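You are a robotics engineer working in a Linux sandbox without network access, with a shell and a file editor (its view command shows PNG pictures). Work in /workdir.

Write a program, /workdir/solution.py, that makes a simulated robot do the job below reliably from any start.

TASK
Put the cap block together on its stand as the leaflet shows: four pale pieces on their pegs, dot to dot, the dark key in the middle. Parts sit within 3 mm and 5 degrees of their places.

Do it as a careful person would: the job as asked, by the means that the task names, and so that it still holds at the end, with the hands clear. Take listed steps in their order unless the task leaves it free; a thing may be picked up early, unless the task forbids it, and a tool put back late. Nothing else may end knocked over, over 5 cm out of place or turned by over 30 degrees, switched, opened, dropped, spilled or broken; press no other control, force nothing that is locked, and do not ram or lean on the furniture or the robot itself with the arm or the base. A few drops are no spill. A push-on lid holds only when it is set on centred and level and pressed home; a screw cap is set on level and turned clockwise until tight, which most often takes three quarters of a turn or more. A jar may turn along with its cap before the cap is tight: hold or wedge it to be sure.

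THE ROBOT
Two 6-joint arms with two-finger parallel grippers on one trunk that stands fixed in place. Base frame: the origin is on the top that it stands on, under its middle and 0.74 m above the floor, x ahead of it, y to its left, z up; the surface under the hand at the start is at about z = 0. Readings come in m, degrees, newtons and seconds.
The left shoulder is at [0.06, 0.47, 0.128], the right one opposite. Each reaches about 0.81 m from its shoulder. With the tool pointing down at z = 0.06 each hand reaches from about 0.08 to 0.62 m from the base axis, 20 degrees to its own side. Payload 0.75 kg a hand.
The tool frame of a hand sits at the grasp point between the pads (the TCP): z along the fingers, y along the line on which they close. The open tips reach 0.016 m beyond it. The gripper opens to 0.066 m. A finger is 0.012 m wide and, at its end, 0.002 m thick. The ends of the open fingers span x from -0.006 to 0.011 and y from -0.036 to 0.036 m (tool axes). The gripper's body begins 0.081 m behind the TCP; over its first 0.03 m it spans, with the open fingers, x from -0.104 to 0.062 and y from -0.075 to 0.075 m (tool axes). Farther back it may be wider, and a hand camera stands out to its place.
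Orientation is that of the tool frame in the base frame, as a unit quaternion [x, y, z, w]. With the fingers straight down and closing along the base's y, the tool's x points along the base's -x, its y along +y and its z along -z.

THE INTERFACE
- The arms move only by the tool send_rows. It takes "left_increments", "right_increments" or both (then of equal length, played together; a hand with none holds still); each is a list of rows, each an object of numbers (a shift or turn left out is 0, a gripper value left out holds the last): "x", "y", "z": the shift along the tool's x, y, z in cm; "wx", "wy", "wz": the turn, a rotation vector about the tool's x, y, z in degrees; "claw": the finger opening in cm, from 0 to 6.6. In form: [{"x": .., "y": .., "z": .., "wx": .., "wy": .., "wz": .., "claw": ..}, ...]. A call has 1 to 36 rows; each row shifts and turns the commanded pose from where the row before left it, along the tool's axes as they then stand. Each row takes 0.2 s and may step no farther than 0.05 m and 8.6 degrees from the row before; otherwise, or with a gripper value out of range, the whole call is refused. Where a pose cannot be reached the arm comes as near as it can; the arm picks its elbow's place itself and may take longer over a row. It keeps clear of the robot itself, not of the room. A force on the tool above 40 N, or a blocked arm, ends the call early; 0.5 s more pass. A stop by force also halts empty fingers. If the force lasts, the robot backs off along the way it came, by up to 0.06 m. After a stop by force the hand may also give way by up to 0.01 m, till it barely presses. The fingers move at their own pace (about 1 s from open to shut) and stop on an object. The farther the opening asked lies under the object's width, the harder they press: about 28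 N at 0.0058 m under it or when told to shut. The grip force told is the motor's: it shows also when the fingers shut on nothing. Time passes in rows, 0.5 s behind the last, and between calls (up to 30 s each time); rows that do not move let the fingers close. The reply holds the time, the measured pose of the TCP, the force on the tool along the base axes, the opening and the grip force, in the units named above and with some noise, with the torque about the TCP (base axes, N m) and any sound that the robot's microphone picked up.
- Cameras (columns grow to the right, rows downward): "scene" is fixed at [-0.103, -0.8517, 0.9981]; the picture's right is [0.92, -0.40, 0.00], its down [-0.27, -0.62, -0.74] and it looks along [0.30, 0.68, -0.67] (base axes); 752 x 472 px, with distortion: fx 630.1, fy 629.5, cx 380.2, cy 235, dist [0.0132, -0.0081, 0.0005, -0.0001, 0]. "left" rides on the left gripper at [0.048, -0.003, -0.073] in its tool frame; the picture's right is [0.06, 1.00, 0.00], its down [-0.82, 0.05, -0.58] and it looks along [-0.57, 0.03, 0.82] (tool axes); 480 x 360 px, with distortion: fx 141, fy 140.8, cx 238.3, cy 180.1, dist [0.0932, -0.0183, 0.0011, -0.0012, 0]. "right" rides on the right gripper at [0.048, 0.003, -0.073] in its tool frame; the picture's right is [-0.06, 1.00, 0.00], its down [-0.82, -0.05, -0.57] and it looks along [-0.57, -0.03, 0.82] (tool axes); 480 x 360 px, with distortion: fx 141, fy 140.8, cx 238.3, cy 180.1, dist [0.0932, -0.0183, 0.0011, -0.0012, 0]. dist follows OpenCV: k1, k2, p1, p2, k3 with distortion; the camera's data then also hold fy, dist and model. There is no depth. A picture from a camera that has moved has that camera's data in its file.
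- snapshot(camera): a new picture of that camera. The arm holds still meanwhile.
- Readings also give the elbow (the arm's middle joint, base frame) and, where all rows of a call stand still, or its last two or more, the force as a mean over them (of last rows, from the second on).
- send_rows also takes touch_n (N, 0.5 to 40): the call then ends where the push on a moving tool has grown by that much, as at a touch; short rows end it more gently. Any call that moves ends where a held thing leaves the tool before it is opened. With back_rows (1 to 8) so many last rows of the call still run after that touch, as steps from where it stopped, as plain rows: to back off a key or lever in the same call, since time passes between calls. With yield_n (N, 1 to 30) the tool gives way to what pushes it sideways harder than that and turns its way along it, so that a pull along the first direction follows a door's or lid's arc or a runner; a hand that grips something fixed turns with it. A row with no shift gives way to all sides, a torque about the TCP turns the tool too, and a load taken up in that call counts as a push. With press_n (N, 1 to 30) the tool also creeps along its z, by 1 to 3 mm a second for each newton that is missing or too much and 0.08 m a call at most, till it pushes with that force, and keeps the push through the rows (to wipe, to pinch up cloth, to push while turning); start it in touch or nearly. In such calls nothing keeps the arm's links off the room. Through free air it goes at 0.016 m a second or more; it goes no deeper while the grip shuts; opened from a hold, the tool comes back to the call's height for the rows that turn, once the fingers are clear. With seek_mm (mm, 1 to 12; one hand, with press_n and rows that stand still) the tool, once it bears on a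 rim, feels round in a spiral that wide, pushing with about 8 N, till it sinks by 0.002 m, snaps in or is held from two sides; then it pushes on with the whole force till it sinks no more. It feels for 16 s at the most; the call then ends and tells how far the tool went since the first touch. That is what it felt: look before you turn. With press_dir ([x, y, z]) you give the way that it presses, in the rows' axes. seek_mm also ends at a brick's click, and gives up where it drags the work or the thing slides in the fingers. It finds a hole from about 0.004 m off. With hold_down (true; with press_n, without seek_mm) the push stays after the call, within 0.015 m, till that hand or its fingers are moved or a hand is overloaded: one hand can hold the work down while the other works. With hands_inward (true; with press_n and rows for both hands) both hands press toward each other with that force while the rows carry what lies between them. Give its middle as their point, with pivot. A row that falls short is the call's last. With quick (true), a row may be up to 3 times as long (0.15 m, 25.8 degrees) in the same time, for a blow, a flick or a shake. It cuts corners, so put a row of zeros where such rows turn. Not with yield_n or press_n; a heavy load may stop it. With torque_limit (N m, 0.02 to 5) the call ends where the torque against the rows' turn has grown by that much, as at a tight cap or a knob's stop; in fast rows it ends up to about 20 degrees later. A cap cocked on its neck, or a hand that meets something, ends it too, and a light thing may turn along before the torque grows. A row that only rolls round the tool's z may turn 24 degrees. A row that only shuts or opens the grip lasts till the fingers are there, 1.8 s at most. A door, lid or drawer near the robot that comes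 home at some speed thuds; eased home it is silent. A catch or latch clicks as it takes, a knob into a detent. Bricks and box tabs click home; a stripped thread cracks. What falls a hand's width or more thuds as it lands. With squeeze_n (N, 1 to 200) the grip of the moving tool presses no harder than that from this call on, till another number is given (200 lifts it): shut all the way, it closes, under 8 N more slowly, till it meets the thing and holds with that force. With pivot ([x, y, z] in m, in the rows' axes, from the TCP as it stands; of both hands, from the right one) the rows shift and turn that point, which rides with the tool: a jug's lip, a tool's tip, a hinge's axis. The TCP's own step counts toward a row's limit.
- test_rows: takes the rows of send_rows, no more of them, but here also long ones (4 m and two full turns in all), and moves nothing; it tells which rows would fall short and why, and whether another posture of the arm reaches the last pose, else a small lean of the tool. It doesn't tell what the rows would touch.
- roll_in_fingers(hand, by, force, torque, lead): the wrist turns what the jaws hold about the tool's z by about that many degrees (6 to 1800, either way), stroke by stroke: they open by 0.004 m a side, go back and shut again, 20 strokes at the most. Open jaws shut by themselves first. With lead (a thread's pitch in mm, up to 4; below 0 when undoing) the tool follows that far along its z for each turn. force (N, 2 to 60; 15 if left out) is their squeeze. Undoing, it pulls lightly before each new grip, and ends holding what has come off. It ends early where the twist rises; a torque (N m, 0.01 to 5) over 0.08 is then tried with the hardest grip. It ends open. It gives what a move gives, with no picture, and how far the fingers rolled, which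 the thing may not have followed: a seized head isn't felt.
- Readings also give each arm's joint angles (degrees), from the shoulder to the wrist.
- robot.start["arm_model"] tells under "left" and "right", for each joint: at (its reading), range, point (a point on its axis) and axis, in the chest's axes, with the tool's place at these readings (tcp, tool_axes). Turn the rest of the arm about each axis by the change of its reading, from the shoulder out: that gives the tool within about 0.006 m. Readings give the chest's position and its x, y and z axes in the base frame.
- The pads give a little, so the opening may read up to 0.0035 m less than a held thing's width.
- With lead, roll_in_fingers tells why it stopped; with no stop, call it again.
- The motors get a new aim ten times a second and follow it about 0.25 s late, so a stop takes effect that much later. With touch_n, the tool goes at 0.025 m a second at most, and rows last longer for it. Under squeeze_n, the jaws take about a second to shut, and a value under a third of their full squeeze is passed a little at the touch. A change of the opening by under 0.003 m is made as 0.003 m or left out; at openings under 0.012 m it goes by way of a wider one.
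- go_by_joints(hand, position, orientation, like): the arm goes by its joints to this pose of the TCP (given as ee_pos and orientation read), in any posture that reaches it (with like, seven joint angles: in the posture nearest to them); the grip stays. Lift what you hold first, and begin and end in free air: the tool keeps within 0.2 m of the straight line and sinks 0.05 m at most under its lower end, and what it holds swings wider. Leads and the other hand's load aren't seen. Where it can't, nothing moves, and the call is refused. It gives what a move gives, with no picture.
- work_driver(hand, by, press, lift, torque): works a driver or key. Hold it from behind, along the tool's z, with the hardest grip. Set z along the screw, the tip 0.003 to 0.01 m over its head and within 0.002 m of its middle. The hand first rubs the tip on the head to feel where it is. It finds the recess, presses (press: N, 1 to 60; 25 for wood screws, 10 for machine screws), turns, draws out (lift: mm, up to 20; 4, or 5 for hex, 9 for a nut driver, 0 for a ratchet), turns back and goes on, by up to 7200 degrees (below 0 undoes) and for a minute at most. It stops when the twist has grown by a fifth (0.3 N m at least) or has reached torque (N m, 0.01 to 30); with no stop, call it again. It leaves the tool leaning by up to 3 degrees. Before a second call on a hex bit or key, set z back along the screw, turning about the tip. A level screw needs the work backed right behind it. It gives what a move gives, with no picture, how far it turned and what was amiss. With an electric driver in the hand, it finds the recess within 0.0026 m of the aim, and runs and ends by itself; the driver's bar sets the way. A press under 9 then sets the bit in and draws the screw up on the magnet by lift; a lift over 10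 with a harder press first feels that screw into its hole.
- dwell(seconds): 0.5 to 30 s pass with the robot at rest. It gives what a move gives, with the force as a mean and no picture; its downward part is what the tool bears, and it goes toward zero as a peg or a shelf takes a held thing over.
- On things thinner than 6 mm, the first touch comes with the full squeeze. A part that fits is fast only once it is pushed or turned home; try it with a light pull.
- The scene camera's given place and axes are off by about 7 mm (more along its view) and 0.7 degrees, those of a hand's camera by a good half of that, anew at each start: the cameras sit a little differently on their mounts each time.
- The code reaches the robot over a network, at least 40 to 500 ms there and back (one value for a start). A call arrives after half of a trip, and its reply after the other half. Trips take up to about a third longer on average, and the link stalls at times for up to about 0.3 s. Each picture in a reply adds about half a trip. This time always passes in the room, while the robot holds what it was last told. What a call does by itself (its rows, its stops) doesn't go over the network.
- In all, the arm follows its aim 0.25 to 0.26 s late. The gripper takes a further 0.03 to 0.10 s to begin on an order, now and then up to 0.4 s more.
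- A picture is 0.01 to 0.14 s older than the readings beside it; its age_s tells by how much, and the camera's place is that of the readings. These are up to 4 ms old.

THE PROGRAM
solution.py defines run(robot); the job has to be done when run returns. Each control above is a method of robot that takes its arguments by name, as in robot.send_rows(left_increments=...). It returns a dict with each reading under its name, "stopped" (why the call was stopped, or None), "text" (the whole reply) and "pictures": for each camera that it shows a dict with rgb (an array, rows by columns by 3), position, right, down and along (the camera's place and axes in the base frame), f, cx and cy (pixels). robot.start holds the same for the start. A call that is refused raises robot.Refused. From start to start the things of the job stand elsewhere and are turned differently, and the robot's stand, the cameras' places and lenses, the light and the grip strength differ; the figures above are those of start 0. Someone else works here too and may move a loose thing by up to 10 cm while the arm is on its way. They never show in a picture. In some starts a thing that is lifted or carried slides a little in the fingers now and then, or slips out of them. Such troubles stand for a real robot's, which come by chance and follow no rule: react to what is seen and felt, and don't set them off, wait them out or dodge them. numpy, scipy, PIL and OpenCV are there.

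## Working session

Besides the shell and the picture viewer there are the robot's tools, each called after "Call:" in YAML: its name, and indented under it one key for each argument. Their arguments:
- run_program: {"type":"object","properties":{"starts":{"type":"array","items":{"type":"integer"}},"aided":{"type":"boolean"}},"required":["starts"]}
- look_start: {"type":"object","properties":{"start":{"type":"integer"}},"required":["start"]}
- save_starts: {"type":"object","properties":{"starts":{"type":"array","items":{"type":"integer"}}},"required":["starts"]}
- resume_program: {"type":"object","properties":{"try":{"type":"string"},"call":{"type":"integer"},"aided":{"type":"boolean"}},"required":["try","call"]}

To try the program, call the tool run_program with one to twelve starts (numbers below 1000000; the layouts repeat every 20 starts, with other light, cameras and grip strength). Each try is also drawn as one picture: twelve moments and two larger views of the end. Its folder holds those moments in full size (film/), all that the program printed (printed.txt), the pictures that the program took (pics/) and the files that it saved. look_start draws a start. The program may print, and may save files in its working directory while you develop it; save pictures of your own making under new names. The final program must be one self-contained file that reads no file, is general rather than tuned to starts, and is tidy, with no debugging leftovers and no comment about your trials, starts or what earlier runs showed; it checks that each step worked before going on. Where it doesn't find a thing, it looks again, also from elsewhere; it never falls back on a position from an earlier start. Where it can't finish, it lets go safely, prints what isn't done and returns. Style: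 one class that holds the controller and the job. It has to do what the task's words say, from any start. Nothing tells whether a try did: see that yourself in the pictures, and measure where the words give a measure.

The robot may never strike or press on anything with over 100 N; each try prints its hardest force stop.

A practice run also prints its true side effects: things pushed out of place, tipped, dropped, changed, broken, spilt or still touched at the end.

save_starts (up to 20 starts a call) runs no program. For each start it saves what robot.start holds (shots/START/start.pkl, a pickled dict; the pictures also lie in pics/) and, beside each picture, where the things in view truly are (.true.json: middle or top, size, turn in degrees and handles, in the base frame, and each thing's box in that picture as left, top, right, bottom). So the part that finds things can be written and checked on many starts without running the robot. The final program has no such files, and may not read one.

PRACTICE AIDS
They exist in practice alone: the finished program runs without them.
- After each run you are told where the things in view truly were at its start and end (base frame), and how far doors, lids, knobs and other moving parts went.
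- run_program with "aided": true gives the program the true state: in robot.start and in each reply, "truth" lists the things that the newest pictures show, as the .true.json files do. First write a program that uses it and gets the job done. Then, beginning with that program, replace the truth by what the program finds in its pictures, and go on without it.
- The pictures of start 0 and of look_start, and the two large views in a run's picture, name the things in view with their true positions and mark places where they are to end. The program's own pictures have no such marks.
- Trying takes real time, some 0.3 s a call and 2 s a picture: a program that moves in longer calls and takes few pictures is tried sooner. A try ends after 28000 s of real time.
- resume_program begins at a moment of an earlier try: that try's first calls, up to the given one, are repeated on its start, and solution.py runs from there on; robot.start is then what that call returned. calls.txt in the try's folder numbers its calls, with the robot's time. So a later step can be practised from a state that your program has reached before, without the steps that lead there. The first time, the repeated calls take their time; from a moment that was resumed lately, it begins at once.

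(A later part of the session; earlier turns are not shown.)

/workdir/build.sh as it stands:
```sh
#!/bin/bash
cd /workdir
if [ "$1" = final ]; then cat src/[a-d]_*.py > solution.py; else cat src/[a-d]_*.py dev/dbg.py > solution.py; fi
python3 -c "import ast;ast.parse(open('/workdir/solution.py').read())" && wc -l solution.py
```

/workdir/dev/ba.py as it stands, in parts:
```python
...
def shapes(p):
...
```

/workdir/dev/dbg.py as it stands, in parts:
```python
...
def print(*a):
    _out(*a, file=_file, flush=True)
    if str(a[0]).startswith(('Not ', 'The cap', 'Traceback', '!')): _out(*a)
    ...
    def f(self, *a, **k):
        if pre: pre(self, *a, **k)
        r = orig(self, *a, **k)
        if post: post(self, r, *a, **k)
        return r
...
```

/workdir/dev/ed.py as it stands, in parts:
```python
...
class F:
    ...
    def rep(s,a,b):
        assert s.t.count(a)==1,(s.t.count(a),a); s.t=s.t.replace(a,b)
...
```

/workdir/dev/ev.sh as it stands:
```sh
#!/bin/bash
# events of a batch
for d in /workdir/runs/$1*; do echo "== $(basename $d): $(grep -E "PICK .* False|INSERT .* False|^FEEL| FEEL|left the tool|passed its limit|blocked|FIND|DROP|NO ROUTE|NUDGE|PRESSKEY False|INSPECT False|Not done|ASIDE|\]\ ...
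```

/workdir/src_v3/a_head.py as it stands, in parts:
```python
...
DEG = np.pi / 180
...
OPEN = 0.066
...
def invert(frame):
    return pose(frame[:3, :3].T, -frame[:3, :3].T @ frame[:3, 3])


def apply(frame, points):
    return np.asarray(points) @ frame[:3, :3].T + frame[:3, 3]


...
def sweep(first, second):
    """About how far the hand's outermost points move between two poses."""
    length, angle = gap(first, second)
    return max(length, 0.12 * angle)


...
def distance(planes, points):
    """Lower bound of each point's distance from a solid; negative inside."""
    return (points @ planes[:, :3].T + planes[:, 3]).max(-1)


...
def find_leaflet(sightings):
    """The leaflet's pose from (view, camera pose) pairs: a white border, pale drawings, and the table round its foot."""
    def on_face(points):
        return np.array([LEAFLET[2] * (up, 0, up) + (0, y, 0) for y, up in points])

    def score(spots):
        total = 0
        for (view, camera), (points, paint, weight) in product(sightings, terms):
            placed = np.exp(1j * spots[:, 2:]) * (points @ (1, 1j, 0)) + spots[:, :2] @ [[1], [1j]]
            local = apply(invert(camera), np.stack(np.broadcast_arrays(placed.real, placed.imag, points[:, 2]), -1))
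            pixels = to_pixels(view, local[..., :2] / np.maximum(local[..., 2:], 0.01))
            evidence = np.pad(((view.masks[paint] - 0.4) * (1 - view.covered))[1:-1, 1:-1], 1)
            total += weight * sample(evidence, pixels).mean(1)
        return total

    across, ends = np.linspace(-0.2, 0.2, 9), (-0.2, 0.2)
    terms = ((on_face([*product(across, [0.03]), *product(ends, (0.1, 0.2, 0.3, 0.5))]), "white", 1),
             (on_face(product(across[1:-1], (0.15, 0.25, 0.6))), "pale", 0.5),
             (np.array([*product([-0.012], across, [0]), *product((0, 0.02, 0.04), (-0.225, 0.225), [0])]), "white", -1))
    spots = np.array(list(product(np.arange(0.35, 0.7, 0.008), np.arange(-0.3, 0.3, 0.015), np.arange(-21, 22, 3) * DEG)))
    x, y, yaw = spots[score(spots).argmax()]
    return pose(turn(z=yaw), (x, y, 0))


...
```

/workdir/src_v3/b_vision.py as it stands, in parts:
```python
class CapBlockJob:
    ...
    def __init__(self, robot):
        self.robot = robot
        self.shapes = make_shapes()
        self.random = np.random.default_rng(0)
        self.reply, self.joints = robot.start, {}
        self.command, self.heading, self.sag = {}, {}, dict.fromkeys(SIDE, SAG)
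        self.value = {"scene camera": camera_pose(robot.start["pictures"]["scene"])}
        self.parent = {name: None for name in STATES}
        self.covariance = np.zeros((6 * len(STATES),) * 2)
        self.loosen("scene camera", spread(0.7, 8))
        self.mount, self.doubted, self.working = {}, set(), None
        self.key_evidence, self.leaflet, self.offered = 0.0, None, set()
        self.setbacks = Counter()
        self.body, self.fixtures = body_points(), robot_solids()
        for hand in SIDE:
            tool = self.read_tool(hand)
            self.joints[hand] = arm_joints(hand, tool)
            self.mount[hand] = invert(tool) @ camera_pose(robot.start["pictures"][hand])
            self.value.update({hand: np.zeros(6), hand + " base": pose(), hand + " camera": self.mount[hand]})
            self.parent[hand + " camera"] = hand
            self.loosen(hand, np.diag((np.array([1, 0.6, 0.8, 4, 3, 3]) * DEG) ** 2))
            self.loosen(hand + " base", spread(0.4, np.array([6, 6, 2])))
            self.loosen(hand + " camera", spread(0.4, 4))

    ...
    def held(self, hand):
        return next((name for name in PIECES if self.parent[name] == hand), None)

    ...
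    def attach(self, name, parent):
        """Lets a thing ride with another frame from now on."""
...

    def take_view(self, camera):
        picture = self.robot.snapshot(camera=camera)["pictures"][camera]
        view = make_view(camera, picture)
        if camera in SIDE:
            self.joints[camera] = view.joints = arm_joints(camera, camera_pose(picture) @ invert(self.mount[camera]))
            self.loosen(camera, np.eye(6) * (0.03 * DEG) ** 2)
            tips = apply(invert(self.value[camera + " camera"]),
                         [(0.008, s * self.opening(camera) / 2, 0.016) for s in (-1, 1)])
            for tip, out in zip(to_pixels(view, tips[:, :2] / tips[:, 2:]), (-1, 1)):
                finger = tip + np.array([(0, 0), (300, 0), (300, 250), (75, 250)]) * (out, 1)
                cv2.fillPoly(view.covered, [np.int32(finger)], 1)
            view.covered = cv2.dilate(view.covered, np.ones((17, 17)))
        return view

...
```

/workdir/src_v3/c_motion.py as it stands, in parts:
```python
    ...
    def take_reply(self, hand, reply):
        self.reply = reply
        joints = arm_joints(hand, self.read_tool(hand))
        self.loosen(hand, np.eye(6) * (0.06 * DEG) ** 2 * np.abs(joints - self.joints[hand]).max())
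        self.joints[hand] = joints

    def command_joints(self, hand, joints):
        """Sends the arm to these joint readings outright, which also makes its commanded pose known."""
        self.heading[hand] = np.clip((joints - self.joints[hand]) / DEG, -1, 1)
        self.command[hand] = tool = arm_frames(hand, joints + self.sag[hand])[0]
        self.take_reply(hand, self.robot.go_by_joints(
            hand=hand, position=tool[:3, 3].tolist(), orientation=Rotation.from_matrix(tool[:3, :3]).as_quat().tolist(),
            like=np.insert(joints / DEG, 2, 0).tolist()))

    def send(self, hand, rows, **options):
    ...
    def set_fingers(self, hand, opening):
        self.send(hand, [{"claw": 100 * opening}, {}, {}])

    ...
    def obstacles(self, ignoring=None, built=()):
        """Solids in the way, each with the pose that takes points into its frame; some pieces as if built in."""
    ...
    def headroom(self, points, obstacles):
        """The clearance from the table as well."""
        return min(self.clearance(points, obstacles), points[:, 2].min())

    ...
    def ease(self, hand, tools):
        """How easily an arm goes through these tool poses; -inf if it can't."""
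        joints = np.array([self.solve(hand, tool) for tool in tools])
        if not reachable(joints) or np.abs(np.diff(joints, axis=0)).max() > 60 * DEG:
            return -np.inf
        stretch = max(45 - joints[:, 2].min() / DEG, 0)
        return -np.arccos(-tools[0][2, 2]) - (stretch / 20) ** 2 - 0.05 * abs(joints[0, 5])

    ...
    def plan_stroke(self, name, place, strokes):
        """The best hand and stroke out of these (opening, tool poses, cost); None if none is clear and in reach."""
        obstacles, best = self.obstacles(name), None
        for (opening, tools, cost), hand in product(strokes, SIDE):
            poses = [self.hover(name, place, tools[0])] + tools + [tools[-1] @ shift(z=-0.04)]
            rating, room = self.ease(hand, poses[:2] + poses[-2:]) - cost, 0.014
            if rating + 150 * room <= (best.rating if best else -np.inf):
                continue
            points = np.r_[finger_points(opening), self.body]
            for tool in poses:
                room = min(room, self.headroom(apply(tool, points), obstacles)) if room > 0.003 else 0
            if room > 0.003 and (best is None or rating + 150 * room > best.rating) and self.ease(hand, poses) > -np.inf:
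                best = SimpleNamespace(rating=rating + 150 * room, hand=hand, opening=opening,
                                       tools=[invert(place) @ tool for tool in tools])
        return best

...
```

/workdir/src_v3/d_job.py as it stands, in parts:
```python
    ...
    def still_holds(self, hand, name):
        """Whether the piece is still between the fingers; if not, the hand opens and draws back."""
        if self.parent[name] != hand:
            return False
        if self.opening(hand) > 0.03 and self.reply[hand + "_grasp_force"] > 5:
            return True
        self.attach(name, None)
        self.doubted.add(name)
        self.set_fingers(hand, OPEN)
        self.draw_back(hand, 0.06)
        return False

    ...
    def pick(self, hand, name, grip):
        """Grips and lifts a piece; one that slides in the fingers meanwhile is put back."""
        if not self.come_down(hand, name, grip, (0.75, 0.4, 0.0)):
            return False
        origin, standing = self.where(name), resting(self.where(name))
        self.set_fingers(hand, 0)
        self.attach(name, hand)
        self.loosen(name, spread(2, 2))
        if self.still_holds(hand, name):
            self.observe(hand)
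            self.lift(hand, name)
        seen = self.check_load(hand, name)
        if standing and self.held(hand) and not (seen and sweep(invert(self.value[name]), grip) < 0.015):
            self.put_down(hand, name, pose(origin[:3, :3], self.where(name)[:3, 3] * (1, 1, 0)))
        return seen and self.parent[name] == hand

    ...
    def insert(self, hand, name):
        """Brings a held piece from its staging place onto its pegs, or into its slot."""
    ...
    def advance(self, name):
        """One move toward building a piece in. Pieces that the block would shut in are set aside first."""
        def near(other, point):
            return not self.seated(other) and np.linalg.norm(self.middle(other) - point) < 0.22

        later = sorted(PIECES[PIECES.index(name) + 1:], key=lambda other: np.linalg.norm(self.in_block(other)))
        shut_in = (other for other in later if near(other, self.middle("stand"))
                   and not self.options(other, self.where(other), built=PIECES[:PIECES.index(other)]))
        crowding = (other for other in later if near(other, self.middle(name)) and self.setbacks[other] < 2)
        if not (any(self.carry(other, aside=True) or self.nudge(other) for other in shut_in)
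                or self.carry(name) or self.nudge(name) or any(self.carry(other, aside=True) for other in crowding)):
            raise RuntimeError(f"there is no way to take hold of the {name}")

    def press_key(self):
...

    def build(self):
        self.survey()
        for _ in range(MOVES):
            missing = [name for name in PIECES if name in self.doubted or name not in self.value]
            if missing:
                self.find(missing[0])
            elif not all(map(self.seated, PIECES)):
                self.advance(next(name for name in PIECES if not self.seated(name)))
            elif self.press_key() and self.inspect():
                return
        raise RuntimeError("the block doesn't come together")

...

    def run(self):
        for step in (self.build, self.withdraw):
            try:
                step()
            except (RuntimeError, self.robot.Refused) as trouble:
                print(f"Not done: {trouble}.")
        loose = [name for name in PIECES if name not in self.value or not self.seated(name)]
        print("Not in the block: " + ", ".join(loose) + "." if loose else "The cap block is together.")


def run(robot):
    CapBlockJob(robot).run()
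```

```bash
cd /workdir/src; PYTHONPATH=../dev python3 - <<'E'
from ed import F
with F('a_head.py') as f:
    f.rep('''    """The leaflet's pose from (view, camera pose) pairs: a white border, pale drawings, and the table round its foot."""''',
          '''    """The leaflet's pose from (view, camera pose) pairs: white border, pale drawings, dark table at its foot."""''')
    f.rep('''    across, ends = np.linspace(-0.2, 0.2, 9), (-0.2, 0.2)
    terms = ((on_face([*product(across, [0.03]), *product(ends, (0.1, 0.2, 0.3, 0.5))]), "white", 1),
             (on_face(product(across[1:-1], (0.15, 0.25, 0.6))), "pale", 0.5),
             (np.array([*product([-0.012], across, [0]), *product((0, 0.02, 0.04), (-0.225, 0.225), [0])]), "white", -1))
    spots = np.array(list(product(np.arange(0.35, 0.7, 0.008), np.arange(-0.3, 0.3, 0.015), np.arange(-21, 22, 3) * DEG)))
''','''    across = np.linspace(-0.2, 0.2, 9)
    border = on_face([*product(across, [0.03]), *product((-0.2, 0.2), (0.1, 0.2, 0.3, 0.5))])
    drawings = on_face(product(across[1:-1], (0.15, 0.25, 0.6)))
    table = np.array([*product([-0.012], across, [0]), *product((0, 0.02, 0.04), (-0.225, 0.225), [0])])
    terms = (border, "white", 1), (drawings, "pale", 0.5), (table, "white", -1)
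    yaws = np.arange(-21, 22, 3) * DEG
    spots = np.array(list(product(np.arange(0.35, 0.7, 0.008), np.arange(-0.3, 0.3, 0.015), yaws)))
''')
with F('b_vision.py') as f:
    f.rep('''        self.reply, self.joints = robot.start, {}
''','''        self.reply, self.view, self.joints = robot.start, None, {}
''')
    f.rep('''    def take_view(self, camera):
''','''    def take_view(self, camera):
        """A new picture; in a hand camera's, the fingers are marked as covered."""
''')
with F('c_motion.py') as f:
    f.rep('''        self.take_reply(hand, self.robot.go_by_joints(
            hand=hand, position=tool[:3, 3].tolist(), orientation=Rotation.from_matrix(tool[:3, :3]).as_quat().tolist(),
            like=np.insert(joints / DEG, 2, 0).tolist()))
''','''        self.take_reply(hand, self.robot.go_by_joints(
            hand=hand, position=tool[:3, 3].tolist(), like=np.insert(joints / DEG, 2, 0).tolist(),
            orientation=Rotation.from_matrix(tool[:3, :3]).as_quat().tolist()))
''')
E
sed -n '36,42p;57,62p' c_motion.py; awk 'length>120{print FILENAME": "FNR": "$0}' *.py; cat ../dev/ed.py
```

```text
        stops = np.array([start + (end - start) * share for start, end in zip(stops, stops[1:])
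                          for share in (0, 0.25, 0.5, 0.75)] + [stops[-1]])
        tools = [arm_frames(hand, joints)[0] for joints in stops]
        steps = np.maximum([sweep(*pair) for pair in zip(tools, tools[1:])], 0.2 * np.abs(np.diff(stops, axis=0)).max(1))
        along = np.r_[0, np.cumsum(steps + 1e-9)]
        eased = along[-1] * (1 - np.cos(np.linspace(0, np.pi, int(along[-1] / stride) + 2)[1:])) / 2
        return np.array([np.interp(eased, along, angles) for angles in stops.T]).T
        return True

    def slide_to(self, hand, tool, touching=False):
        """A short, slow, straight move of the tool."""
        here = self.where(hand)
        count = int(gap(here, tool)[0] / 0.04) + 1
c_motion.py: 39:         steps = np.maximum([sweep(*pair) for pair in zip(tools, tools[1:])], 0.2 * np.abs(np.diff(stops, axis=0)).max(1))
c_motion.py: 159:                     heapq.heappush(queue, (total + 2.5 * np.linalg.norm(np.subtract(onward, last)), total, onward, node))
c_motion.py: 225:         room = min([self.headroom(apply(tool + (hover - tool) * share, points), obstacles) for share in (0, 0.3, 0.6, 1)]
c_motion.py: 277:             if room > 0.003 and (best is None or rating + 150 * room > best.rating) and self.ease(hand, poses) > -np.inf:
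c_motion.py: 307:         """Ways to set the fingertips behind a piece, as (opening, tool pose, cost); high up if it stands on its head."""
c_motion.py: 310:         for (opening, roll), *leans in product(((0.024, 0), (0.024, 180), (0, 90), (0, -90)), (-20, -5, 15), (0, 20, -20)):
import re
class F:
    def __init__(s,p): s.p='/workdir/src/'+p if not p.startswith('/') else p; s.t=open(s.p).read()
    def __enter__(s): return s
    def __exit__(s,*a):
        if a[0] is None: open(s.p,'w').write(s.t)
    def rep(s,a,b):
        assert s.t.count(a)==1,(s.t.count(a),a); s.t=s.t.replace(a,b)
    def fn(s,name,new):
        m=re.search(r'^( *)def '+name+r'\(',s.t,re.M); assert m,name
        ind=m.group(1); e=re.search(r'\n\n+(?= {0,%d}\S)'%len(ind),s.t[m.start():])
        end=m.start()+e.start() if e else len(s.t.rstrip('\n'))
        s.t=s.t[:m.start()]+new.strip('\n')+s.t[end:] if new else s.t[:m.start()]+s.t[end:].lstrip('\n')
```

```bash
cd /workdir; python3 - <<'E'
import cv2,glob
ims=sorted(glob.glob('runs/028_start218/film/*'));print(ims[-3:])
im=cv2.imread('start0/pics/000_scene.png');print(im.shape)
import numpy as np
c=im[20:260,380:700]
cv2.imwrite('v/a.png',cv2.resize(c,None,fx=3.5,fy=3.5,interpolation=cv2.INTER_CUBIC))
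E
```

```text
['runs/028_start218/film/09_920s.png', 'runs/028_start218/film/10_1096s.png', 'runs/028_start218/film/11_1223s.png']
(472, 752, 3)
```

View /workdir/v/a.png

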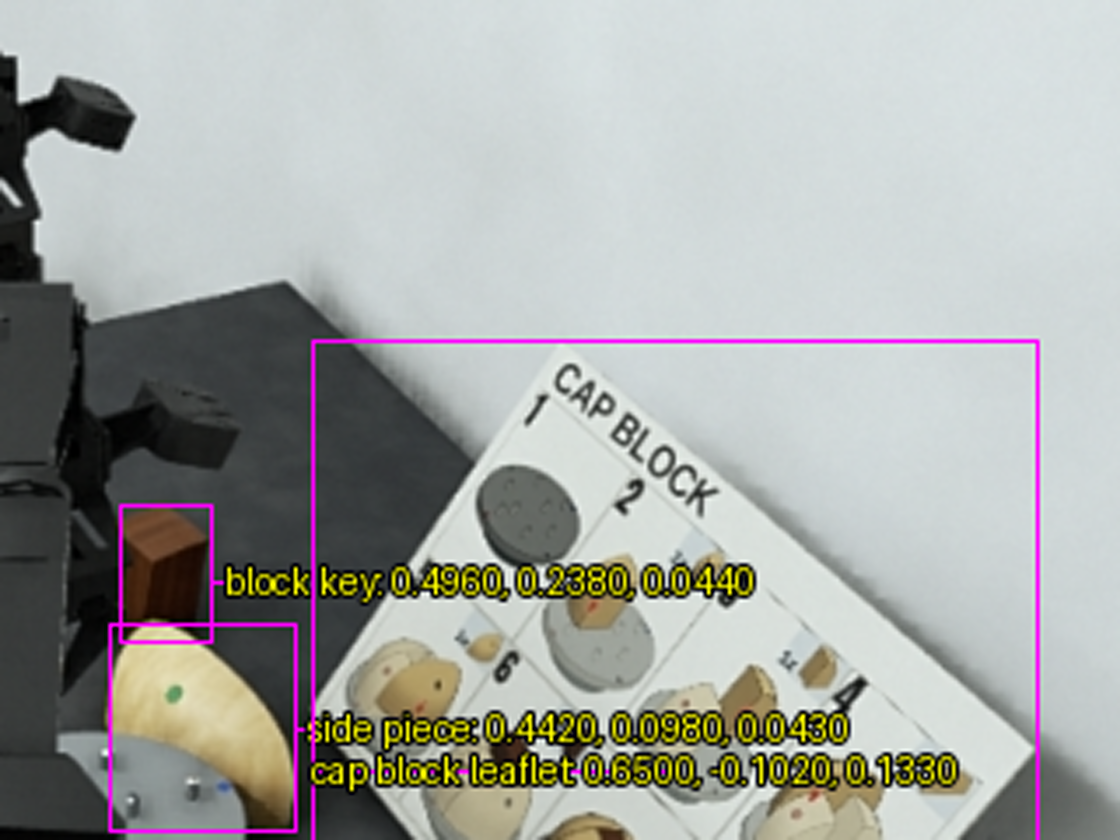

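```bash
cd /workdir/src; PYTHONPATH=../dev python3 - <<'E'
from ed import F
with F('c_motion.py') as f:
    f.rep('''        steps = np.maximum([sweep(*pair) for pair in zip(tools, tools[1:])], 0.2 * np.abs(np.diff(stops, axis=0)).max(1))
''','''        steps = np.maximum(list(map(sweep, tools, tools[1:])), 0.2 * np.abs(np.diff(stops, axis=0)).max(1))
''')
    f.rep('''                    heapq.heappush(queue, (total + 2.5 * np.linalg.norm(np.subtract(onward, last)), total, onward, node))
''','''                    remaining = 2.5 * np.linalg.norm(np.subtract(onward, last))
                    heapq.heappush(queue, (total + remaining, total, onward, node))
''')
    f.rep('''        room = min([self.headroom(apply(tool + (hover - tool) * share, points), obstacles) for share in (0, 0.3, 0.6, 1)]
                   + [distance(self.shapes[name].planes, apply(grip, self.body)).min()])
''','''        descent = np.concatenate([apply(tool + (hover - tool) * share, points) for share in (0, 0.3, 0.6, 1)])
        room = min(self.headroom(descent, obstacles), distance(self.shapes[name].planes, apply(grip, self.body)).min())
''')
    f.rep('''        obstacles, best = self.obstacles(name), None
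''','''        obstacles, best, to_beat = self.obstacles(name), None, -np.inf
''')
    f.rep('''            if rating + 150 * room <= (best.rating if best else -np.inf):
''','''            if rating + 150 * room <= to_beat:
''')
    f.rep('''            if room > 0.003 and (best is None or rating + 150 * room > best.rating) and self.ease(hand, poses) > -np.inf:
                best = SimpleNamespace(rating=rating + 150 * room, hand=hand, opening=opening,
                                       tools=[invert(place) @ tool for tool in tools])
''','''            if room > 0.003 and rating + 150 * room > to_beat and self.ease(hand, poses) > -np.inf:
                best = SimpleNamespace(hand=hand, opening=opening, tools=[invert(place) @ tool for tool in tools])
                to_beat = rating + 150 * room
''')
    f.rep('''        """Ways to set the fingertips behind a piece, as (opening, tool pose, cost); high up if it stands on its head."""''',
          '''        """Ways to set the fingertips behind a piece, as (opening, tool pose, cost); high up if it is upside down."""''')
    f.rep('''        for (opening, roll), *leans in product(((0.024, 0), (0.024, 180), (0, 90), (0, -90)), (-20, -5, 15), (0, 20, -20)):
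''','''        fingers = (0.024, 0), (0.024, 180), (0, 90), (0, -90)
        for (opening, roll), *leans in product(fingers, (-20, -5, 15), (0, 20, -20)):
''')
with F('d_job.py') as f:
    f.rep('''        self.attach(name, None)
        self.doubted.add(name)
        self.set_fingers(hand, OPEN)
''','''        print(f"The {name} has slipped out of the fingers.")
        self.attach(name, None)
        self.doubted.add(name)
        self.set_fingers(hand, OPEN)
''')
    f.rep('''        if standing and self.held(hand) and not (seen and sweep(invert(self.value[name]), grip) < 0.015):
''','''        if standing and self.held(hand) and not (seen and sweep(invert(self.value[name]), grip) < 0.015):
            print(f"The {name} sits badly in the fingers and is put back.")
''')
    f.rep('''            raise RuntimeError(f"there is no way to take hold of the {name}")
''','''            self.setbacks[name, "no hold"] += 1
            if self.setbacks[name, "no hold"] > 2:
                raise RuntimeError(f"there is no way to take hold of the {name}")
            self.doubted.add(name)
''')
    f.rep('''    def build(self):
''','''    def build(self):
        """Finds what is missing and builds in the next piece, until the whole block is seen to be together."""
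''')
    f.rep('''    def run(self):
''','''    def run(self):
        """Does the job; whatever happens, the hands end empty and clear, and the outcome is told."""
''')
    f.rep('''            except (RuntimeError, self.robot.Refused) as trouble:
''','''            except Exception as trouble:
''')
E
grep -n "\.rating" *.py ../dev/dbg.py; awk 'length>120{print FILENAME": "FNR": "$0}' *.py; grep -n -i "refus" ../runs/*/dbg.txt ../runs/*/printed.txt | cut -c1-220 | head
```

```text
../runs/003_start0/printed.txt:1:['Refused', 'start']
```

```bash
cd /workdir; ./build.sh
```

```text
1617 solution.py
```

Call:
run_program:
  starts: [1320,1341,1362,1383,1404,1425,1446,1467,1488,1509,1530,1551]

```text
start 1320: the program ran to its end; ended at 456 s after 229 calls; force stops 0; side effects: none; picture: runs/030_start1320/film.png
truly, at the start (base frame, m): brow piece middle [0.185, 0.204, 0.044], turned -63.0 degrees; nape piece middle [0.223, -0.235, 0.043], turned -3.0 degrees; side piece middle [0.442, 0.098, 0.043], turned 10.0 degrees; side piece middle [0.379, 0.379, 0.043], turned -37.0 degrees; block key middle [0.496, 0.238, 0.044], turned 10.0 degrees; cap block leaflet middle [0.65, -0.102, 0.133], turned -90.0 degrees
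truly, at the end (base frame, m): brow piece middle [0.277, 0.02, 0.094], turned -90.0 degrees; nape piece middle [0.393, 0.02, 0.093], turned -90.0 degrees; side piece middle [0.335, 0.072, 0.093], turned -90.0 degrees; side piece middle [0.334, -0.033, 0.093], turned -90.0 degrees; block key middle [0.335, 0.02, 0.094], turned -90.0 degrees
The cap block is together.
cpu 66

start 1341: the program ran to its end; ended at 656 s after 292 calls; force stops 0; side effects: none; picture: runs/030_start1341/film.png
truly, at the start (base frame, m): brow piece middle [0.398, 0.182, 0.044], turned -51.0 degrees; nape piece middle [0.293, -0.318, 0.043], turned -18.0 degrees; side piece middle [0.426, -0.201, 0.043], turned 163.0 degrees; side piece middle [0.286, 0.403, 0.043], turned -150.0 degrees; block key middle [0.539, -0.002, 0.044], turned 10.0 degrees; cap block leaflet middle [0.692, 0.081, 0.133], turned -91.0 degrees
truly, at the end (base frame, m): brow piece middle [0.277, 0.02, 0.094], turned -90.0 degrees; nape piece middle [0.392, 0.02, 0.093], turned -90.0 degrees; side piece middle [0.334, 0.073, 0.093], turned -90.0 degrees; side piece middle [0.335, -0.032, 0.093], turned -90.0 degrees; block key middle [0.335, 0.019, 0.094], turned -90.0 degrees
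The cap block is together.
cpu 104

start 1362: the program ran to its end; ended at 663 s after 267 calls; force stops 0; side effects: none; picture: runs/030_start1362/film.png
truly, at the start (base frame, m): brow piece middle [0.065, 0.263, 0.044], turned -44.0 degrees; nape piece middle [0.032, -0.245, 0.043], turned -40.0 degrees; side piece middle [0.337, -0.229, 0.043], turned -129.0 degrees; side piece middle [0.249, 0.357, 0.043], turned 84.0 degrees; block key middle [0.253, 0.256, 0.044], turned 32.0 degrees; cap block leaflet middle [0.524, 0.09, 0.133], turned -94.0 degrees
truly, at the end (base frame, m): brow piece middle [0.127, 0.07, 0.094], turned -90.0 degrees; nape piece middle [0.243, 0.07, 0.093], turned -90.0 degrees; side piece middle [0.185, 0.122, 0.093], turned -90.0 degrees; side piece middle [0.185, 0.018, 0.093], turned -90.0 degrees; block key middle [0.185, 0.07, 0.094], turned -90.0 degrees
The cap block is together.
cpu 123

start 1383: the program ran to its end; ended at 629 s after 252 calls; force stops 0; side effects: none; picture: runs/030_start1383/film.png
truly, at the start (base frame, m): brow piece middle [0.275, 0.205, 0.044], turned -105.0 degrees; nape piece middle [0.319, -0.18, 0.043], turned -20.0 degrees; side piece middle [0.458, -0.086, 0.043], turned -7.0 degrees; side piece middle [0.413, 0.277, 0.043], turned 176.0 degrees; block key middle [0.426, 0.114, 0.044], turned -99.0 degrees; cap block leaflet middle [0.672, 0.122, 0.133], turned -93.0 degrees
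truly, at the end (base frame, m): brow piece middle [0.277, 0.02, 0.094], turned -90.0 degrees; nape piece middle [0.392, 0.02, 0.093], turned -90.0 degrees; side piece middle [0.334, 0.073, 0.093], turned -90.0 degrees; side piece middle [0.335, -0.032, 0.093], turned -90.0 degrees; block key middle [0.334, 0.021, 0.094], turned -90.0 degrees
The cap block is together.
cpu 84

start 1404: the program ran to its end; ended at 608 s after 265 calls; force stops 0; side effects: none; picture: runs/030_start1404/film.png
truly, at the start (base frame, m): brow piece middle [0.297, 0.176, 0.044], turned -94.0 degrees; nape piece middle [0.314, -0.259, 0.043], turned -25.0 degrees; side piece middle [0.202, -0.12, 0.043], turned 69.0 degrees; side piece middle [0.393, 0.345, 0.043], turned 56.0 degrees; block key middle [0.453, 0.228, 0.044], turned -88.0 degrees; cap block leaflet middle [0.515, -0.077, 0.133], turned -94.0 degrees
truly, at the end (base frame, m): brow piece middle [0.227, 0.02, 0.094], turned -90.0 degrees; nape piece middle [0.343, 0.02, 0.093], turned -90.0 degrees; side piece middle [0.285, 0.072, 0.093], turned -90.0 degrees; side piece middle [0.285, -0.032, 0.093], turned -90.0 degrees; block key middle [0.284, 0.02, 0.094], turned -89.0 degrees
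The cap block is together.
cpu 100

start 1425: the program ran to its end; ended at 537 s after 232 calls; force stops 0; side effects: none; picture: runs/030_start1425/film.png
truly, at the start (base frame, m): brow piece middle [0.228, 0.098, 0.044], turned -102.0 degrees; nape piece middle [0.29, -0.284, 0.043], turned -14.0 degrees; side piece middle [0.128, -0.163, 0.043], turned -130.0 degrees; side piece middle [0.431, -0.013, 0.043], turned -154.0 degrees; block key middle [0.367, 0.176, 0.044], turned 16.0 degrees; cap block leaflet middle [0.626, -0.205, 0.133], turned -90.0 degrees
truly, at the end (base frame, m): brow piece middle [0.227, -0.08, 0.094], turned -90.0 degrees; nape piece middle [0.342, -0.08, 0.093], turned -90.0 degrees; side piece middle [0.284, -0.028, 0.093], turned -90.0 degrees; side piece middle [0.285, -0.132, 0.093], turned -90.0 degrees; block key middle [0.285, -0.08, 0.094], turned -90.0 degrees
The cap block is together.
cpu 73

start 1446: the program ran to its end; ended at 537 s after 214 calls; force stops 0; side effects: none; picture: runs/030_start1446/film.png
truly, at the start (base frame, m): brow piece middle [0.132, 0.116, 0.044], turned -76.0 degrees; nape piece middle [0.14, -0.192, 0.043], turned -40.0 degrees; side piece middle [0.313, -0.252, 0.043], turned 32.0 degrees; side piece middle [0.31, 0.003, 0.043], turned -174.0 degrees; block key middle [0.285, 0.168, 0.044], turned -144.0 degrees; cap block leaflet middle [0.522, 0.058, 0.133], turned -96.0 degrees
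truly, at the end (base frame, m): brow piece middle [0.127, -0.03, 0.094], turned -90.0 degrees; nape piece middle [0.243, -0.03, 0.093], turned -90.0 degrees; side piece middle [0.185, 0.023, 0.093], turned -90.0 degrees; side piece middle [0.184, -0.083, 0.093], turned -90.0 degrees; block key middle [0.185, -0.029, 0.094], turned -91.0 degrees
The cap block is together.
cpu 86

start 1467: the program ran to its end; ended at 589 s after 269 calls; force stops 0; side effects: none; picture: runs/030_start1467/film.png
truly, at the start (base frame, m): brow piece middle [0.207, 0.168, 0.044], turned -51.0 degrees; nape piece middle [0.264, -0.293, 0.043], turned -21.0 degrees; side piece middle [0.298, -0.095, 0.043], turned -59.0 degrees; side piece middle [0.313, 0.333, 0.043], turned -7.0 degrees; block key middle [0.421, 0.175, 0.044], turned 129.0 degrees; cap block leaflet middle [0.579, -0.008, 0.133], turned -88.0 degrees
truly, at the end (base frame, m): brow piece middle [0.177, 0.02, 0.094], turned -90.0 degrees; nape piece middle [0.293, 0.02, 0.093], turned -90.0 degrees; side piece middle [0.235, 0.072, 0.093], turned -90.0 degrees; side piece middle [0.235, -0.032, 0.093], turned -90.0 degrees; block key middle [0.236, 0.02, 0.094], turned -90.0 degrees
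The cap block is together.
cpu 125

start 1488: the program ran to its end; ended at 422 s after 196 calls; force stops 0; side effects: none; picture: runs/030_start1488/film.png
truly, at the start (base frame, m): brow piece middle [0.319, 0.146, 0.044], turned -34.0 degrees; nape piece middle [0.376, -0.356, 0.043], turned -49.0 degrees; side piece middle [0.272, -0.235, 0.043], turned 99.0 degrees; side piece middle [0.271, 0.282, 0.043], turned 120.0 degrees; block key middle [0.4, 0.038, 0.044], turned 164.0 degrees; cap block leaflet middle [0.633, -0.068, 0.133], turned -94.0 degrees
truly, at the end (base frame, m): brow piece middle [0.227, -0.08, 0.094], turned -90.0 degrees; nape piece middle [0.342, -0.08, 0.093], turned -90.0 degrees; side piece middle [0.284, -0.027, 0.093], turned -90.0 degrees; side piece middle [0.285, -0.132, 0.093], turned -90.0 degrees; block key middle [0.284, -0.08, 0.094], turned -90.0 degrees
The cap block is together.
cpu 72

start 1509: the program ran to its end; ended at 633 s after 242 calls; force stops 0; side effects: none; picture: runs/030_start1509/film.png
truly, at the start (base frame, m): brow piece middle [0.187, 0.07, 0.044], turned -102.0 degrees; nape piece middle [0.4, -0.366, 0.043], turned 5.0 degrees; side piece middle [0.326, -0.157, 0.043], turned -104.0 degrees; side piece middle [0.443, 0.29, 0.043], turned -162.0 degrees; block key middle [0.342, 0.107, 0.044], turned -128.0 degrees; cap block leaflet middle [0.685, 0.011, 0.133], turned -93.0 degrees
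truly, at the end (base frame, m): brow piece middle [0.277, -0.03, 0.094], turned -90.0 degrees; nape piece middle [0.393, -0.03, 0.093], turned -90.0 degrees; side piece middle [0.335, 0.022, 0.093], turned -90.0 degrees; side piece middle [0.334, -0.082, 0.093], turned -90.0 degrees; block key middle [0.335, -0.03, 0.094], turned -90.0 degrees
The cap block is together.
cpu 84

start 1530: the program ran to its end; ended at 645 s after 250 calls; force stops 0; side effects: none; picture: runs/030_start1530/film.png
truly, at the start (base frame, m): brow piece middle [0.294, 0.256, 0.044], turned -85.0 degrees; nape piece middle [0.23, -0.296, 0.043], turned 8.0 degrees; side piece middle [0.238, -0.101, 0.043], turned 89.0 degrees; side piece middle [0.452, 0.313, 0.043], turned -112.0 degrees; block key middle [0.411, 0.082, 0.044], turned 83.0 degrees; cap block leaflet middle [0.627, -0.035, 0.133], turned -88.0 degrees
truly, at the end (base frame, m): brow piece middle [0.227, 0.02, 0.094], turned -91.0 degrees; nape piece middle [0.342, 0.02, 0.093], turned -90.0 degrees; side piece middle [0.284, 0.072, 0.093], turned -90.0 degrees; side piece middle [0.285, -0.033, 0.093], turned -90.0 degrees; block key middle [0.285, 0.019, 0.094], turned -90.0 degrees
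The cap block is together.
cpu 98

start 1551: the program ran to its end; ended at 713 s after 265 calls; force stops 0; side effects: none; picture: runs/030_start1551/film.png
truly, at the start (base frame, m): brow piece middle [0.197, 0.163, 0.044], turned -33.0 degrees; nape piece middle [0.198, -0.328, 0.043], turned 5.0 degrees; side piece middle [0.463, -0.006, 0.043], turned -175.0 degrees; side piece middle [0.418, 0.289, 0.043], turned 173.0 degrees; block key middle [0.144, -0.037, 0.044], turned 135.0 degrees; cap block leaflet middle [0.627, 0.071, 0.133], turned -89.0 degrees
truly, at the end (base frame, m): brow piece middle [0.227, -0.03, 0.094], turned -90.0 degrees; nape piece middle [0.343, -0.03, 0.093], turned -90.0 degrees; side piece middle [0.285, 0.023, 0.093], turned -90.0 degrees; side piece middle [0.285, -0.082, 0.093], turned -90.0 degrees; block key middle [0.286, -0.03, 0.094], turned -91.0 degrees
The cap block is together.
cpu 131
```

```bash
cd /workdir; dev/ev.sh 030; grep -h "slipped\|sits badly" runs/030*/dbg.txt | sort | uniq -c
```

```text
== 030_start1320:  via-green; feel-green; via-black;
== 030_start1341:  FIND stand; FIND green; FIND black; via-green; via-black; via-key; PICK key False; via-key; PICK key False;
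== 030_start1362:  FIND stand; FIND nape; LEFT THE TOOL; FIND brow; via-brow; FIND key; via-green;
== 030_start1383:  feel-brow; via-green; via-black; via-key;
== 030_start1404:  FIND stand; FIND black; PICK brow False; feel-nape; FIND key; via-green; feel-black*2;
== 030_start1425:  FIND stand; PICK nape False; feel-nape; feel-green; via-black; via-key;
== 030_start1446:  FIND brow; aside-black; NUDGE black; FIND black;
== 030_start1467:  FIND stand; FIND black; via-green; PICK green False; via-green; LEFT THE TOOL; PICK green False;
== 030_start1488:  FIND stand; feel-green; via-black;
== 030_start1509:  FIND stand; PICK brow False; FIND brow; feel-nape; via-green; via-black; feel-black;
== 030_start1530:  FIND stand; PICK brow False; via-green; PICK green False; via-black; PICK key False;
== 030_start1551:  FIND stand; FIND brow; FIND green; PICK brow False; feel-brow; feel-nape; via-green; via-black; feel-black;
      1 The brow has slipped out of the fingers.
      3 The green side sits badly in the fingers and is put back.
      1 The key sits badly in the fingers and is put back.
```

Call:
run_program:
  starts: [2212,2233,2254,2275,2296,2317,2338,2359,2381,2402,2426,2444]

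```text
start 2212: the program ran to its end; ended at 457 s after 205 calls; force stops 0; side effects: none; picture: runs/031_start2212/film.png
truly, at the start (base frame, m): brow piece middle [0.229, 0.214, 0.044], turned -43.0 degrees; nape piece middle [0.328, -0.289, 0.043], turned -54.0 degrees; side piece middle [0.274, -0.17, 0.043], turned -82.0 degrees; side piece middle [0.372, 0.13, 0.043], turned 151.0 degrees; block key middle [0.367, -0.074, 0.044], turned -22.0 degrees; cap block leaflet middle [0.559, -0.111, 0.133], turned -88.0 degrees
truly, at the end (base frame, m): brow piece middle [0.177, 0.02, 0.094], turned -90.0 degrees; nape piece middle [0.293, 0.02, 0.093], turned -90.0 degrees; side piece middle [0.235, 0.072, 0.093], turned -90.0 degrees; side piece middle [0.234, -0.032, 0.093], turned -90.0 degrees; block key middle [0.236, 0.02, 0.094], turned -90.0 degrees
The cap block is together.
cpu 88

start 2233: the program ran to its end; ended at 510 s after 230 calls; force stops 0; side effects: none; picture: runs/031_start2233/film.png
truly, at the start (base frame, m): brow piece middle [0.244, 0.213, 0.044], turned -109.0 degrees; nape piece middle [0.307, -0.224, 0.043], turned -38.0 degrees; side piece middle [0.294, -0.053, 0.043], turned -74.0 degrees; side piece middle [0.485, 0.33, 0.043], turned 105.0 degrees; block key middle [0.385, 0.219, 0.044], turned 7.0 degrees; cap block leaflet middle [0.63, -0.014, 0.133], turned -100.0 degrees
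truly, at the end (base frame, m): brow piece middle [0.277, 0.07, 0.094], turned -90.0 degrees; nape piece middle [0.392, 0.07, 0.093], turned -90.0 degrees; side piece middle [0.335, 0.122, 0.093], turned -90.0 degrees; side piece middle [0.335, 0.017, 0.093], turned -90.0 degrees; block key middle [0.335, 0.069, 0.094], turned -90.0 degrees
The cap block is together.
cpu 87

start 2254: the program ran to its end; ended at 775 s after 331 calls; force stops 0; side effects: none; picture: runs/031_start2254/film.png
truly, at the start (base frame, m): brow piece middle [0.239, 0.152, 0.044], turned -103.0 degrees; nape piece middle [0.191, -0.172, 0.043], turned -43.0 degrees; side piece middle [0.385, -0.096, 0.043], turned 120.0 degrees; side piece middle [0.34, 0.393, 0.043], turned 171.0 degrees; block key middle [0.415, 0.201, 0.044], turned 104.0 degrees; cap block leaflet middle [0.668, 0.114, 0.133], turned -100.0 degrees
truly, at the end (base frame, m): brow piece middle [0.277, 0.02, 0.094], turned -90.0 degrees; nape piece middle [0.392, 0.02, 0.093], turned -90.0 degrees; side piece middle [0.335, 0.072, 0.093], turned -90.0 degrees; side piece middle [0.335, -0.032, 0.093], turned -90.0 degrees; block key middle [0.334, 0.02, 0.094], turned -89.0 degrees
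The cap block is together.
cpu 111

start 2275: the program ran to its end; ended at 496 s after 238 calls; force stops 0; side effects: none; picture: runs/031_start2275/film.png
truly, at the start (base frame, m): brow piece middle [0.274, 0.037, 0.044], turned -51.0 degrees; nape piece middle [0.201, -0.363, 0.043], turned -36.0 degrees; side piece middle [0.264, -0.227, 0.043], turned 106.0 degrees; side piece middle [0.503, 0.314, 0.043], turned -119.0 degrees; block key middle [0.45, 0.094, 0.044], turned -25.0 degrees; cap block leaflet middle [0.671, -0.084, 0.133], turned -95.0 degrees
truly, at the end (base frame, m): brow piece middle [0.277, -0.08, 0.094], turned -90.0 degrees; nape piece middle [0.392, -0.08, 0.093], turned -90.0 degrees; side piece middle [0.335, -0.027, 0.093], turned -90.0 degrees; side piece middle [0.335, -0.132, 0.093], turned -90.0 degrees; block key middle [0.334, -0.079, 0.094], turned -90.0 degrees
The cap block is together.
cpu 71

start 2296: the program ran to its end; ended at 655 s after 281 calls; force stops 0; side effects: none; picture: runs/031_start2296/film.png
truly, at the start (base frame, m): brow piece middle [0.312, 0.13, 0.044], turned -76.0 degrees; nape piece middle [0.217, -0.328, 0.043], turned -32.0 degrees; side piece middle [0.336, -0.352, 0.043], turned -174.0 degrees; side piece middle [0.169, 0.307, 0.043], turned 49.0 degrees; block key middle [0.408, -0.05, 0.044], turned -144.0 degrees; cap block leaflet middle [0.575, -0.108, 0.133], turned -95.0 degrees
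truly, at the end (base frame, m): brow piece middle [0.177, -0.08, 0.094], turned -90.0 degrees; nape piece middle [0.292, -0.08, 0.093], turned -90.0 degrees; side piece middle [0.235, -0.027, 0.093], turned -90.0 degrees; side piece middle [0.234, -0.132, 0.093], turned -90.0 degrees; block key middle [0.234, -0.079, 0.094], turned -90.0 degrees
The cap block is together.
cpu 123

start 2317: the program ran to its end; ended at 461 s after 222 calls; force stops 0; side effects: none; picture: runs/031_start2317/film.png
truly, at the start (base frame, m): brow piece middle [0.165, 0.036, 0.044], turned -80.0 degrees; nape piece middle [0.186, -0.306, 0.043], turned 22.0 degrees; side piece middle [0.497, -0.313, 0.043], turned 6.0 degrees; side piece middle [0.357, 0.223, 0.043], turned -106.0 degrees; block key middle [0.417, 0.351, 0.044], turned -136.0 degrees; cap block leaflet middle [0.612, 0.025, 0.133], turned -90.0 degrees
truly, at the end (base frame, m): brow piece middle [0.227, -0.081, 0.094], turned -90.0 degrees; nape piece middle [0.343, -0.08, 0.093], turned -90.0 degrees; side piece middle [0.285, -0.028, 0.093], turned -90.0 degrees; side piece middle [0.285, -0.133, 0.093], turned -90.0 degrees; block key middle [0.285, -0.08, 0.094], turned -90.0 degrees
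The cap block is together.
cpu 67

start 2338: the program ran to its end; ended at 977 s after 411 calls; force stops 0; side effects: none; picture: runs/031_start2338/film.png
truly, at the start (base frame, m): brow piece middle [0.112, 0.155, 0.044], turned -95.0 degrees; nape piece middle [0.29, -0.322, 0.043], turned -22.0 degrees; side piece middle [0.285, -0.222, 0.043], turned 82.0 degrees; side piece middle [0.337, 0.29, 0.043], turned -79.0 degrees; block key middle [0.402, 0.071, 0.044], turned 39.0 degrees; cap block leaflet middle [0.569, -0.021, 0.133], turned -93.0 degrees
truly, at the end (base frame, m): brow piece middle [0.177, -0.03, 0.094], turned -90.0 degrees; nape piece middle [0.293, -0.03, 0.093], turned -90.0 degrees; side piece middle [0.234, 0.022, 0.093], turned -90.0 degrees; side piece middle [0.235, -0.082, 0.093], turned -90.0 degrees; block key middle [0.235, -0.03, 0.094], turned -90.0 degrees
The cap block is together.
cpu 254

start 2359: the program ran to its end; ended at 564 s after 243 calls; force stops 0; side effects: none; picture: runs/031_start2359/film.png
truly, at the start (base frame, m): brow piece middle [0.11, 0.222, 0.044], turned -36.0 degrees; nape piece middle [0.284, -0.29, 0.043], turned -47.0 degrees; side piece middle [0.248, -0.167, 0.043], turned -89.0 degrees; side piece middle [0.348, 0.394, 0.043], turned -171.0 degrees; block key middle [0.336, 0.109, 0.044], turned -176.0 degrees; cap block leaflet middle [0.565, 0.01, 0.133], turned -90.0 degrees
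truly, at the end (base frame, m): brow piece middle [0.177, 0.02, 0.094], turned -90.0 degrees; nape piece middle [0.293, 0.02, 0.093], turned -90.0 degrees; side piece middle [0.235, 0.072, 0.093], turned -90.0 degrees; side piece middle [0.235, -0.033, 0.093], turned -90.0 degrees; block key middle [0.235, 0.019, 0.094], turned -90.0 degrees
The cap block is together.
cpu 103

start 2381: the program ran to its end; ended at 642 s after 265 calls; force stops 0; side effects: none; picture: runs/031_start2381/film.png
truly, at the start (base frame, m): brow piece middle [0.398, 0.182, 0.044], turned -51.0 degrees; nape piece middle [0.293, -0.318, 0.043], turned -18.0 degrees; side piece middle [0.426, -0.201, 0.043], turned 163.0 degrees; side piece middle [0.286, 0.403, 0.043], turned -150.0 degrees; block key middle [0.539, -0.002, 0.044], turned 10.0 degrees; cap block leaflet middle [0.692, 0.081, 0.133], turned -91.0 degrees
truly, at the end (base frame, m): brow piece middle [0.278, 0.02, 0.094], turned -90.0 degrees; nape piece middle [0.393, 0.02, 0.093], turned -90.0 degrees; side piece middle [0.334, 0.072, 0.093], turned -90.0 degrees; side piece middle [0.335, -0.033, 0.093], turned -90.0 degrees; block key middle [0.336, 0.019, 0.094], turned -90.0 degrees
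The cap block is together.
cpu 81

start 2402: the program ran to its end; ended at 651 s after 252 calls; force stops 0; side effects: none; picture: runs/031_start2402/film.png
truly, at the start (base frame, m): brow piece middle [0.065, 0.263, 0.044], turned -44.0 degrees; nape piece middle [0.032, -0.245, 0.043], turned -40.0 degrees; side piece middle [0.337, -0.229, 0.043], turned -129.0 degrees; side piece middle [0.249, 0.357, 0.043], turned 84.0 degrees; block key middle [0.253, 0.256, 0.044], turned 32.0 degrees; cap block leaflet middle [0.524, 0.09, 0.133], turned -94.0 degrees
truly, at the end (base frame, m): brow piece middle [0.127, 0.07, 0.094], turned -90.0 degrees; nape piece middle [0.243, 0.07, 0.093], turned -90.0 degrees; side piece middle [0.185, 0.122, 0.093], turned -90.0 degrees; side piece middle [0.185, 0.017, 0.093], turned -90.0 degrees; block key middle [0.184, 0.069, 0.094], turned -90.0 degrees
The cap block is together.
cpu 114

start 2426: the program ran to its end; ended at 459 s after 201 calls; force stops 0; side effects: none; picture: runs/031_start2426/film.png
truly, at the start (base frame, m): brow piece middle [0.132, 0.116, 0.044], turned -76.0 degrees; nape piece middle [0.14, -0.192, 0.043], turned -40.0 degrees; side piece middle [0.313, -0.252, 0.043], turned 32.0 degrees; side piece middle [0.31, 0.003, 0.043], turned -174.0 degrees; block key middle [0.285, 0.168, 0.044], turned -144.0 degrees; cap block leaflet middle [0.522, 0.058, 0.133], turned -96.0 degrees
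truly, at the end (base frame, m): brow piece middle [0.128, -0.03, 0.094], turned -90.0 degrees; nape piece middle [0.243, -0.03, 0.093], turned -90.0 degrees; side piece middle [0.185, 0.023, 0.093], turned -90.0 degrees; side piece middle [0.185, -0.082, 0.093], turned -90.0 degrees; block key middle [0.186, -0.03, 0.094], turned -90.0 degrees
The cap block is together.
cpu 75

start 2444: the program ran to its end; ended at 447 s after 225 calls; force stops 0; side effects: none; picture: runs/031_start2444/film.png
truly, at the start (base frame, m): brow piece middle [0.297, 0.176, 0.044], turned -94.0 degrees; nape piece middle [0.314, -0.259, 0.043], turned -25.0 degrees; side piece middle [0.202, -0.12, 0.043], turned 69.0 degrees; side piece middle [0.393, 0.345, 0.043], turned 56.0 degrees; block key middle [0.453, 0.228, 0.044], turned -88.0 degrees; cap block leaflet middle [0.515, -0.077, 0.133], turned -94.0 degrees
truly, at the end (base frame, m): brow piece middle [0.227, 0.02, 0.094], turned -91.0 degrees; nape piece middle [0.343, 0.02, 0.093], turned -90.0 degrees; side piece middle [0.285, 0.072, 0.093], turned -90.0 degrees; side piece middle [0.285, -0.032, 0.093], turned -91.0 degrees; block key middle [0.284, 0.02, 0.094], turned -91.0 degrees
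The cap block is together.
cpu 63
```

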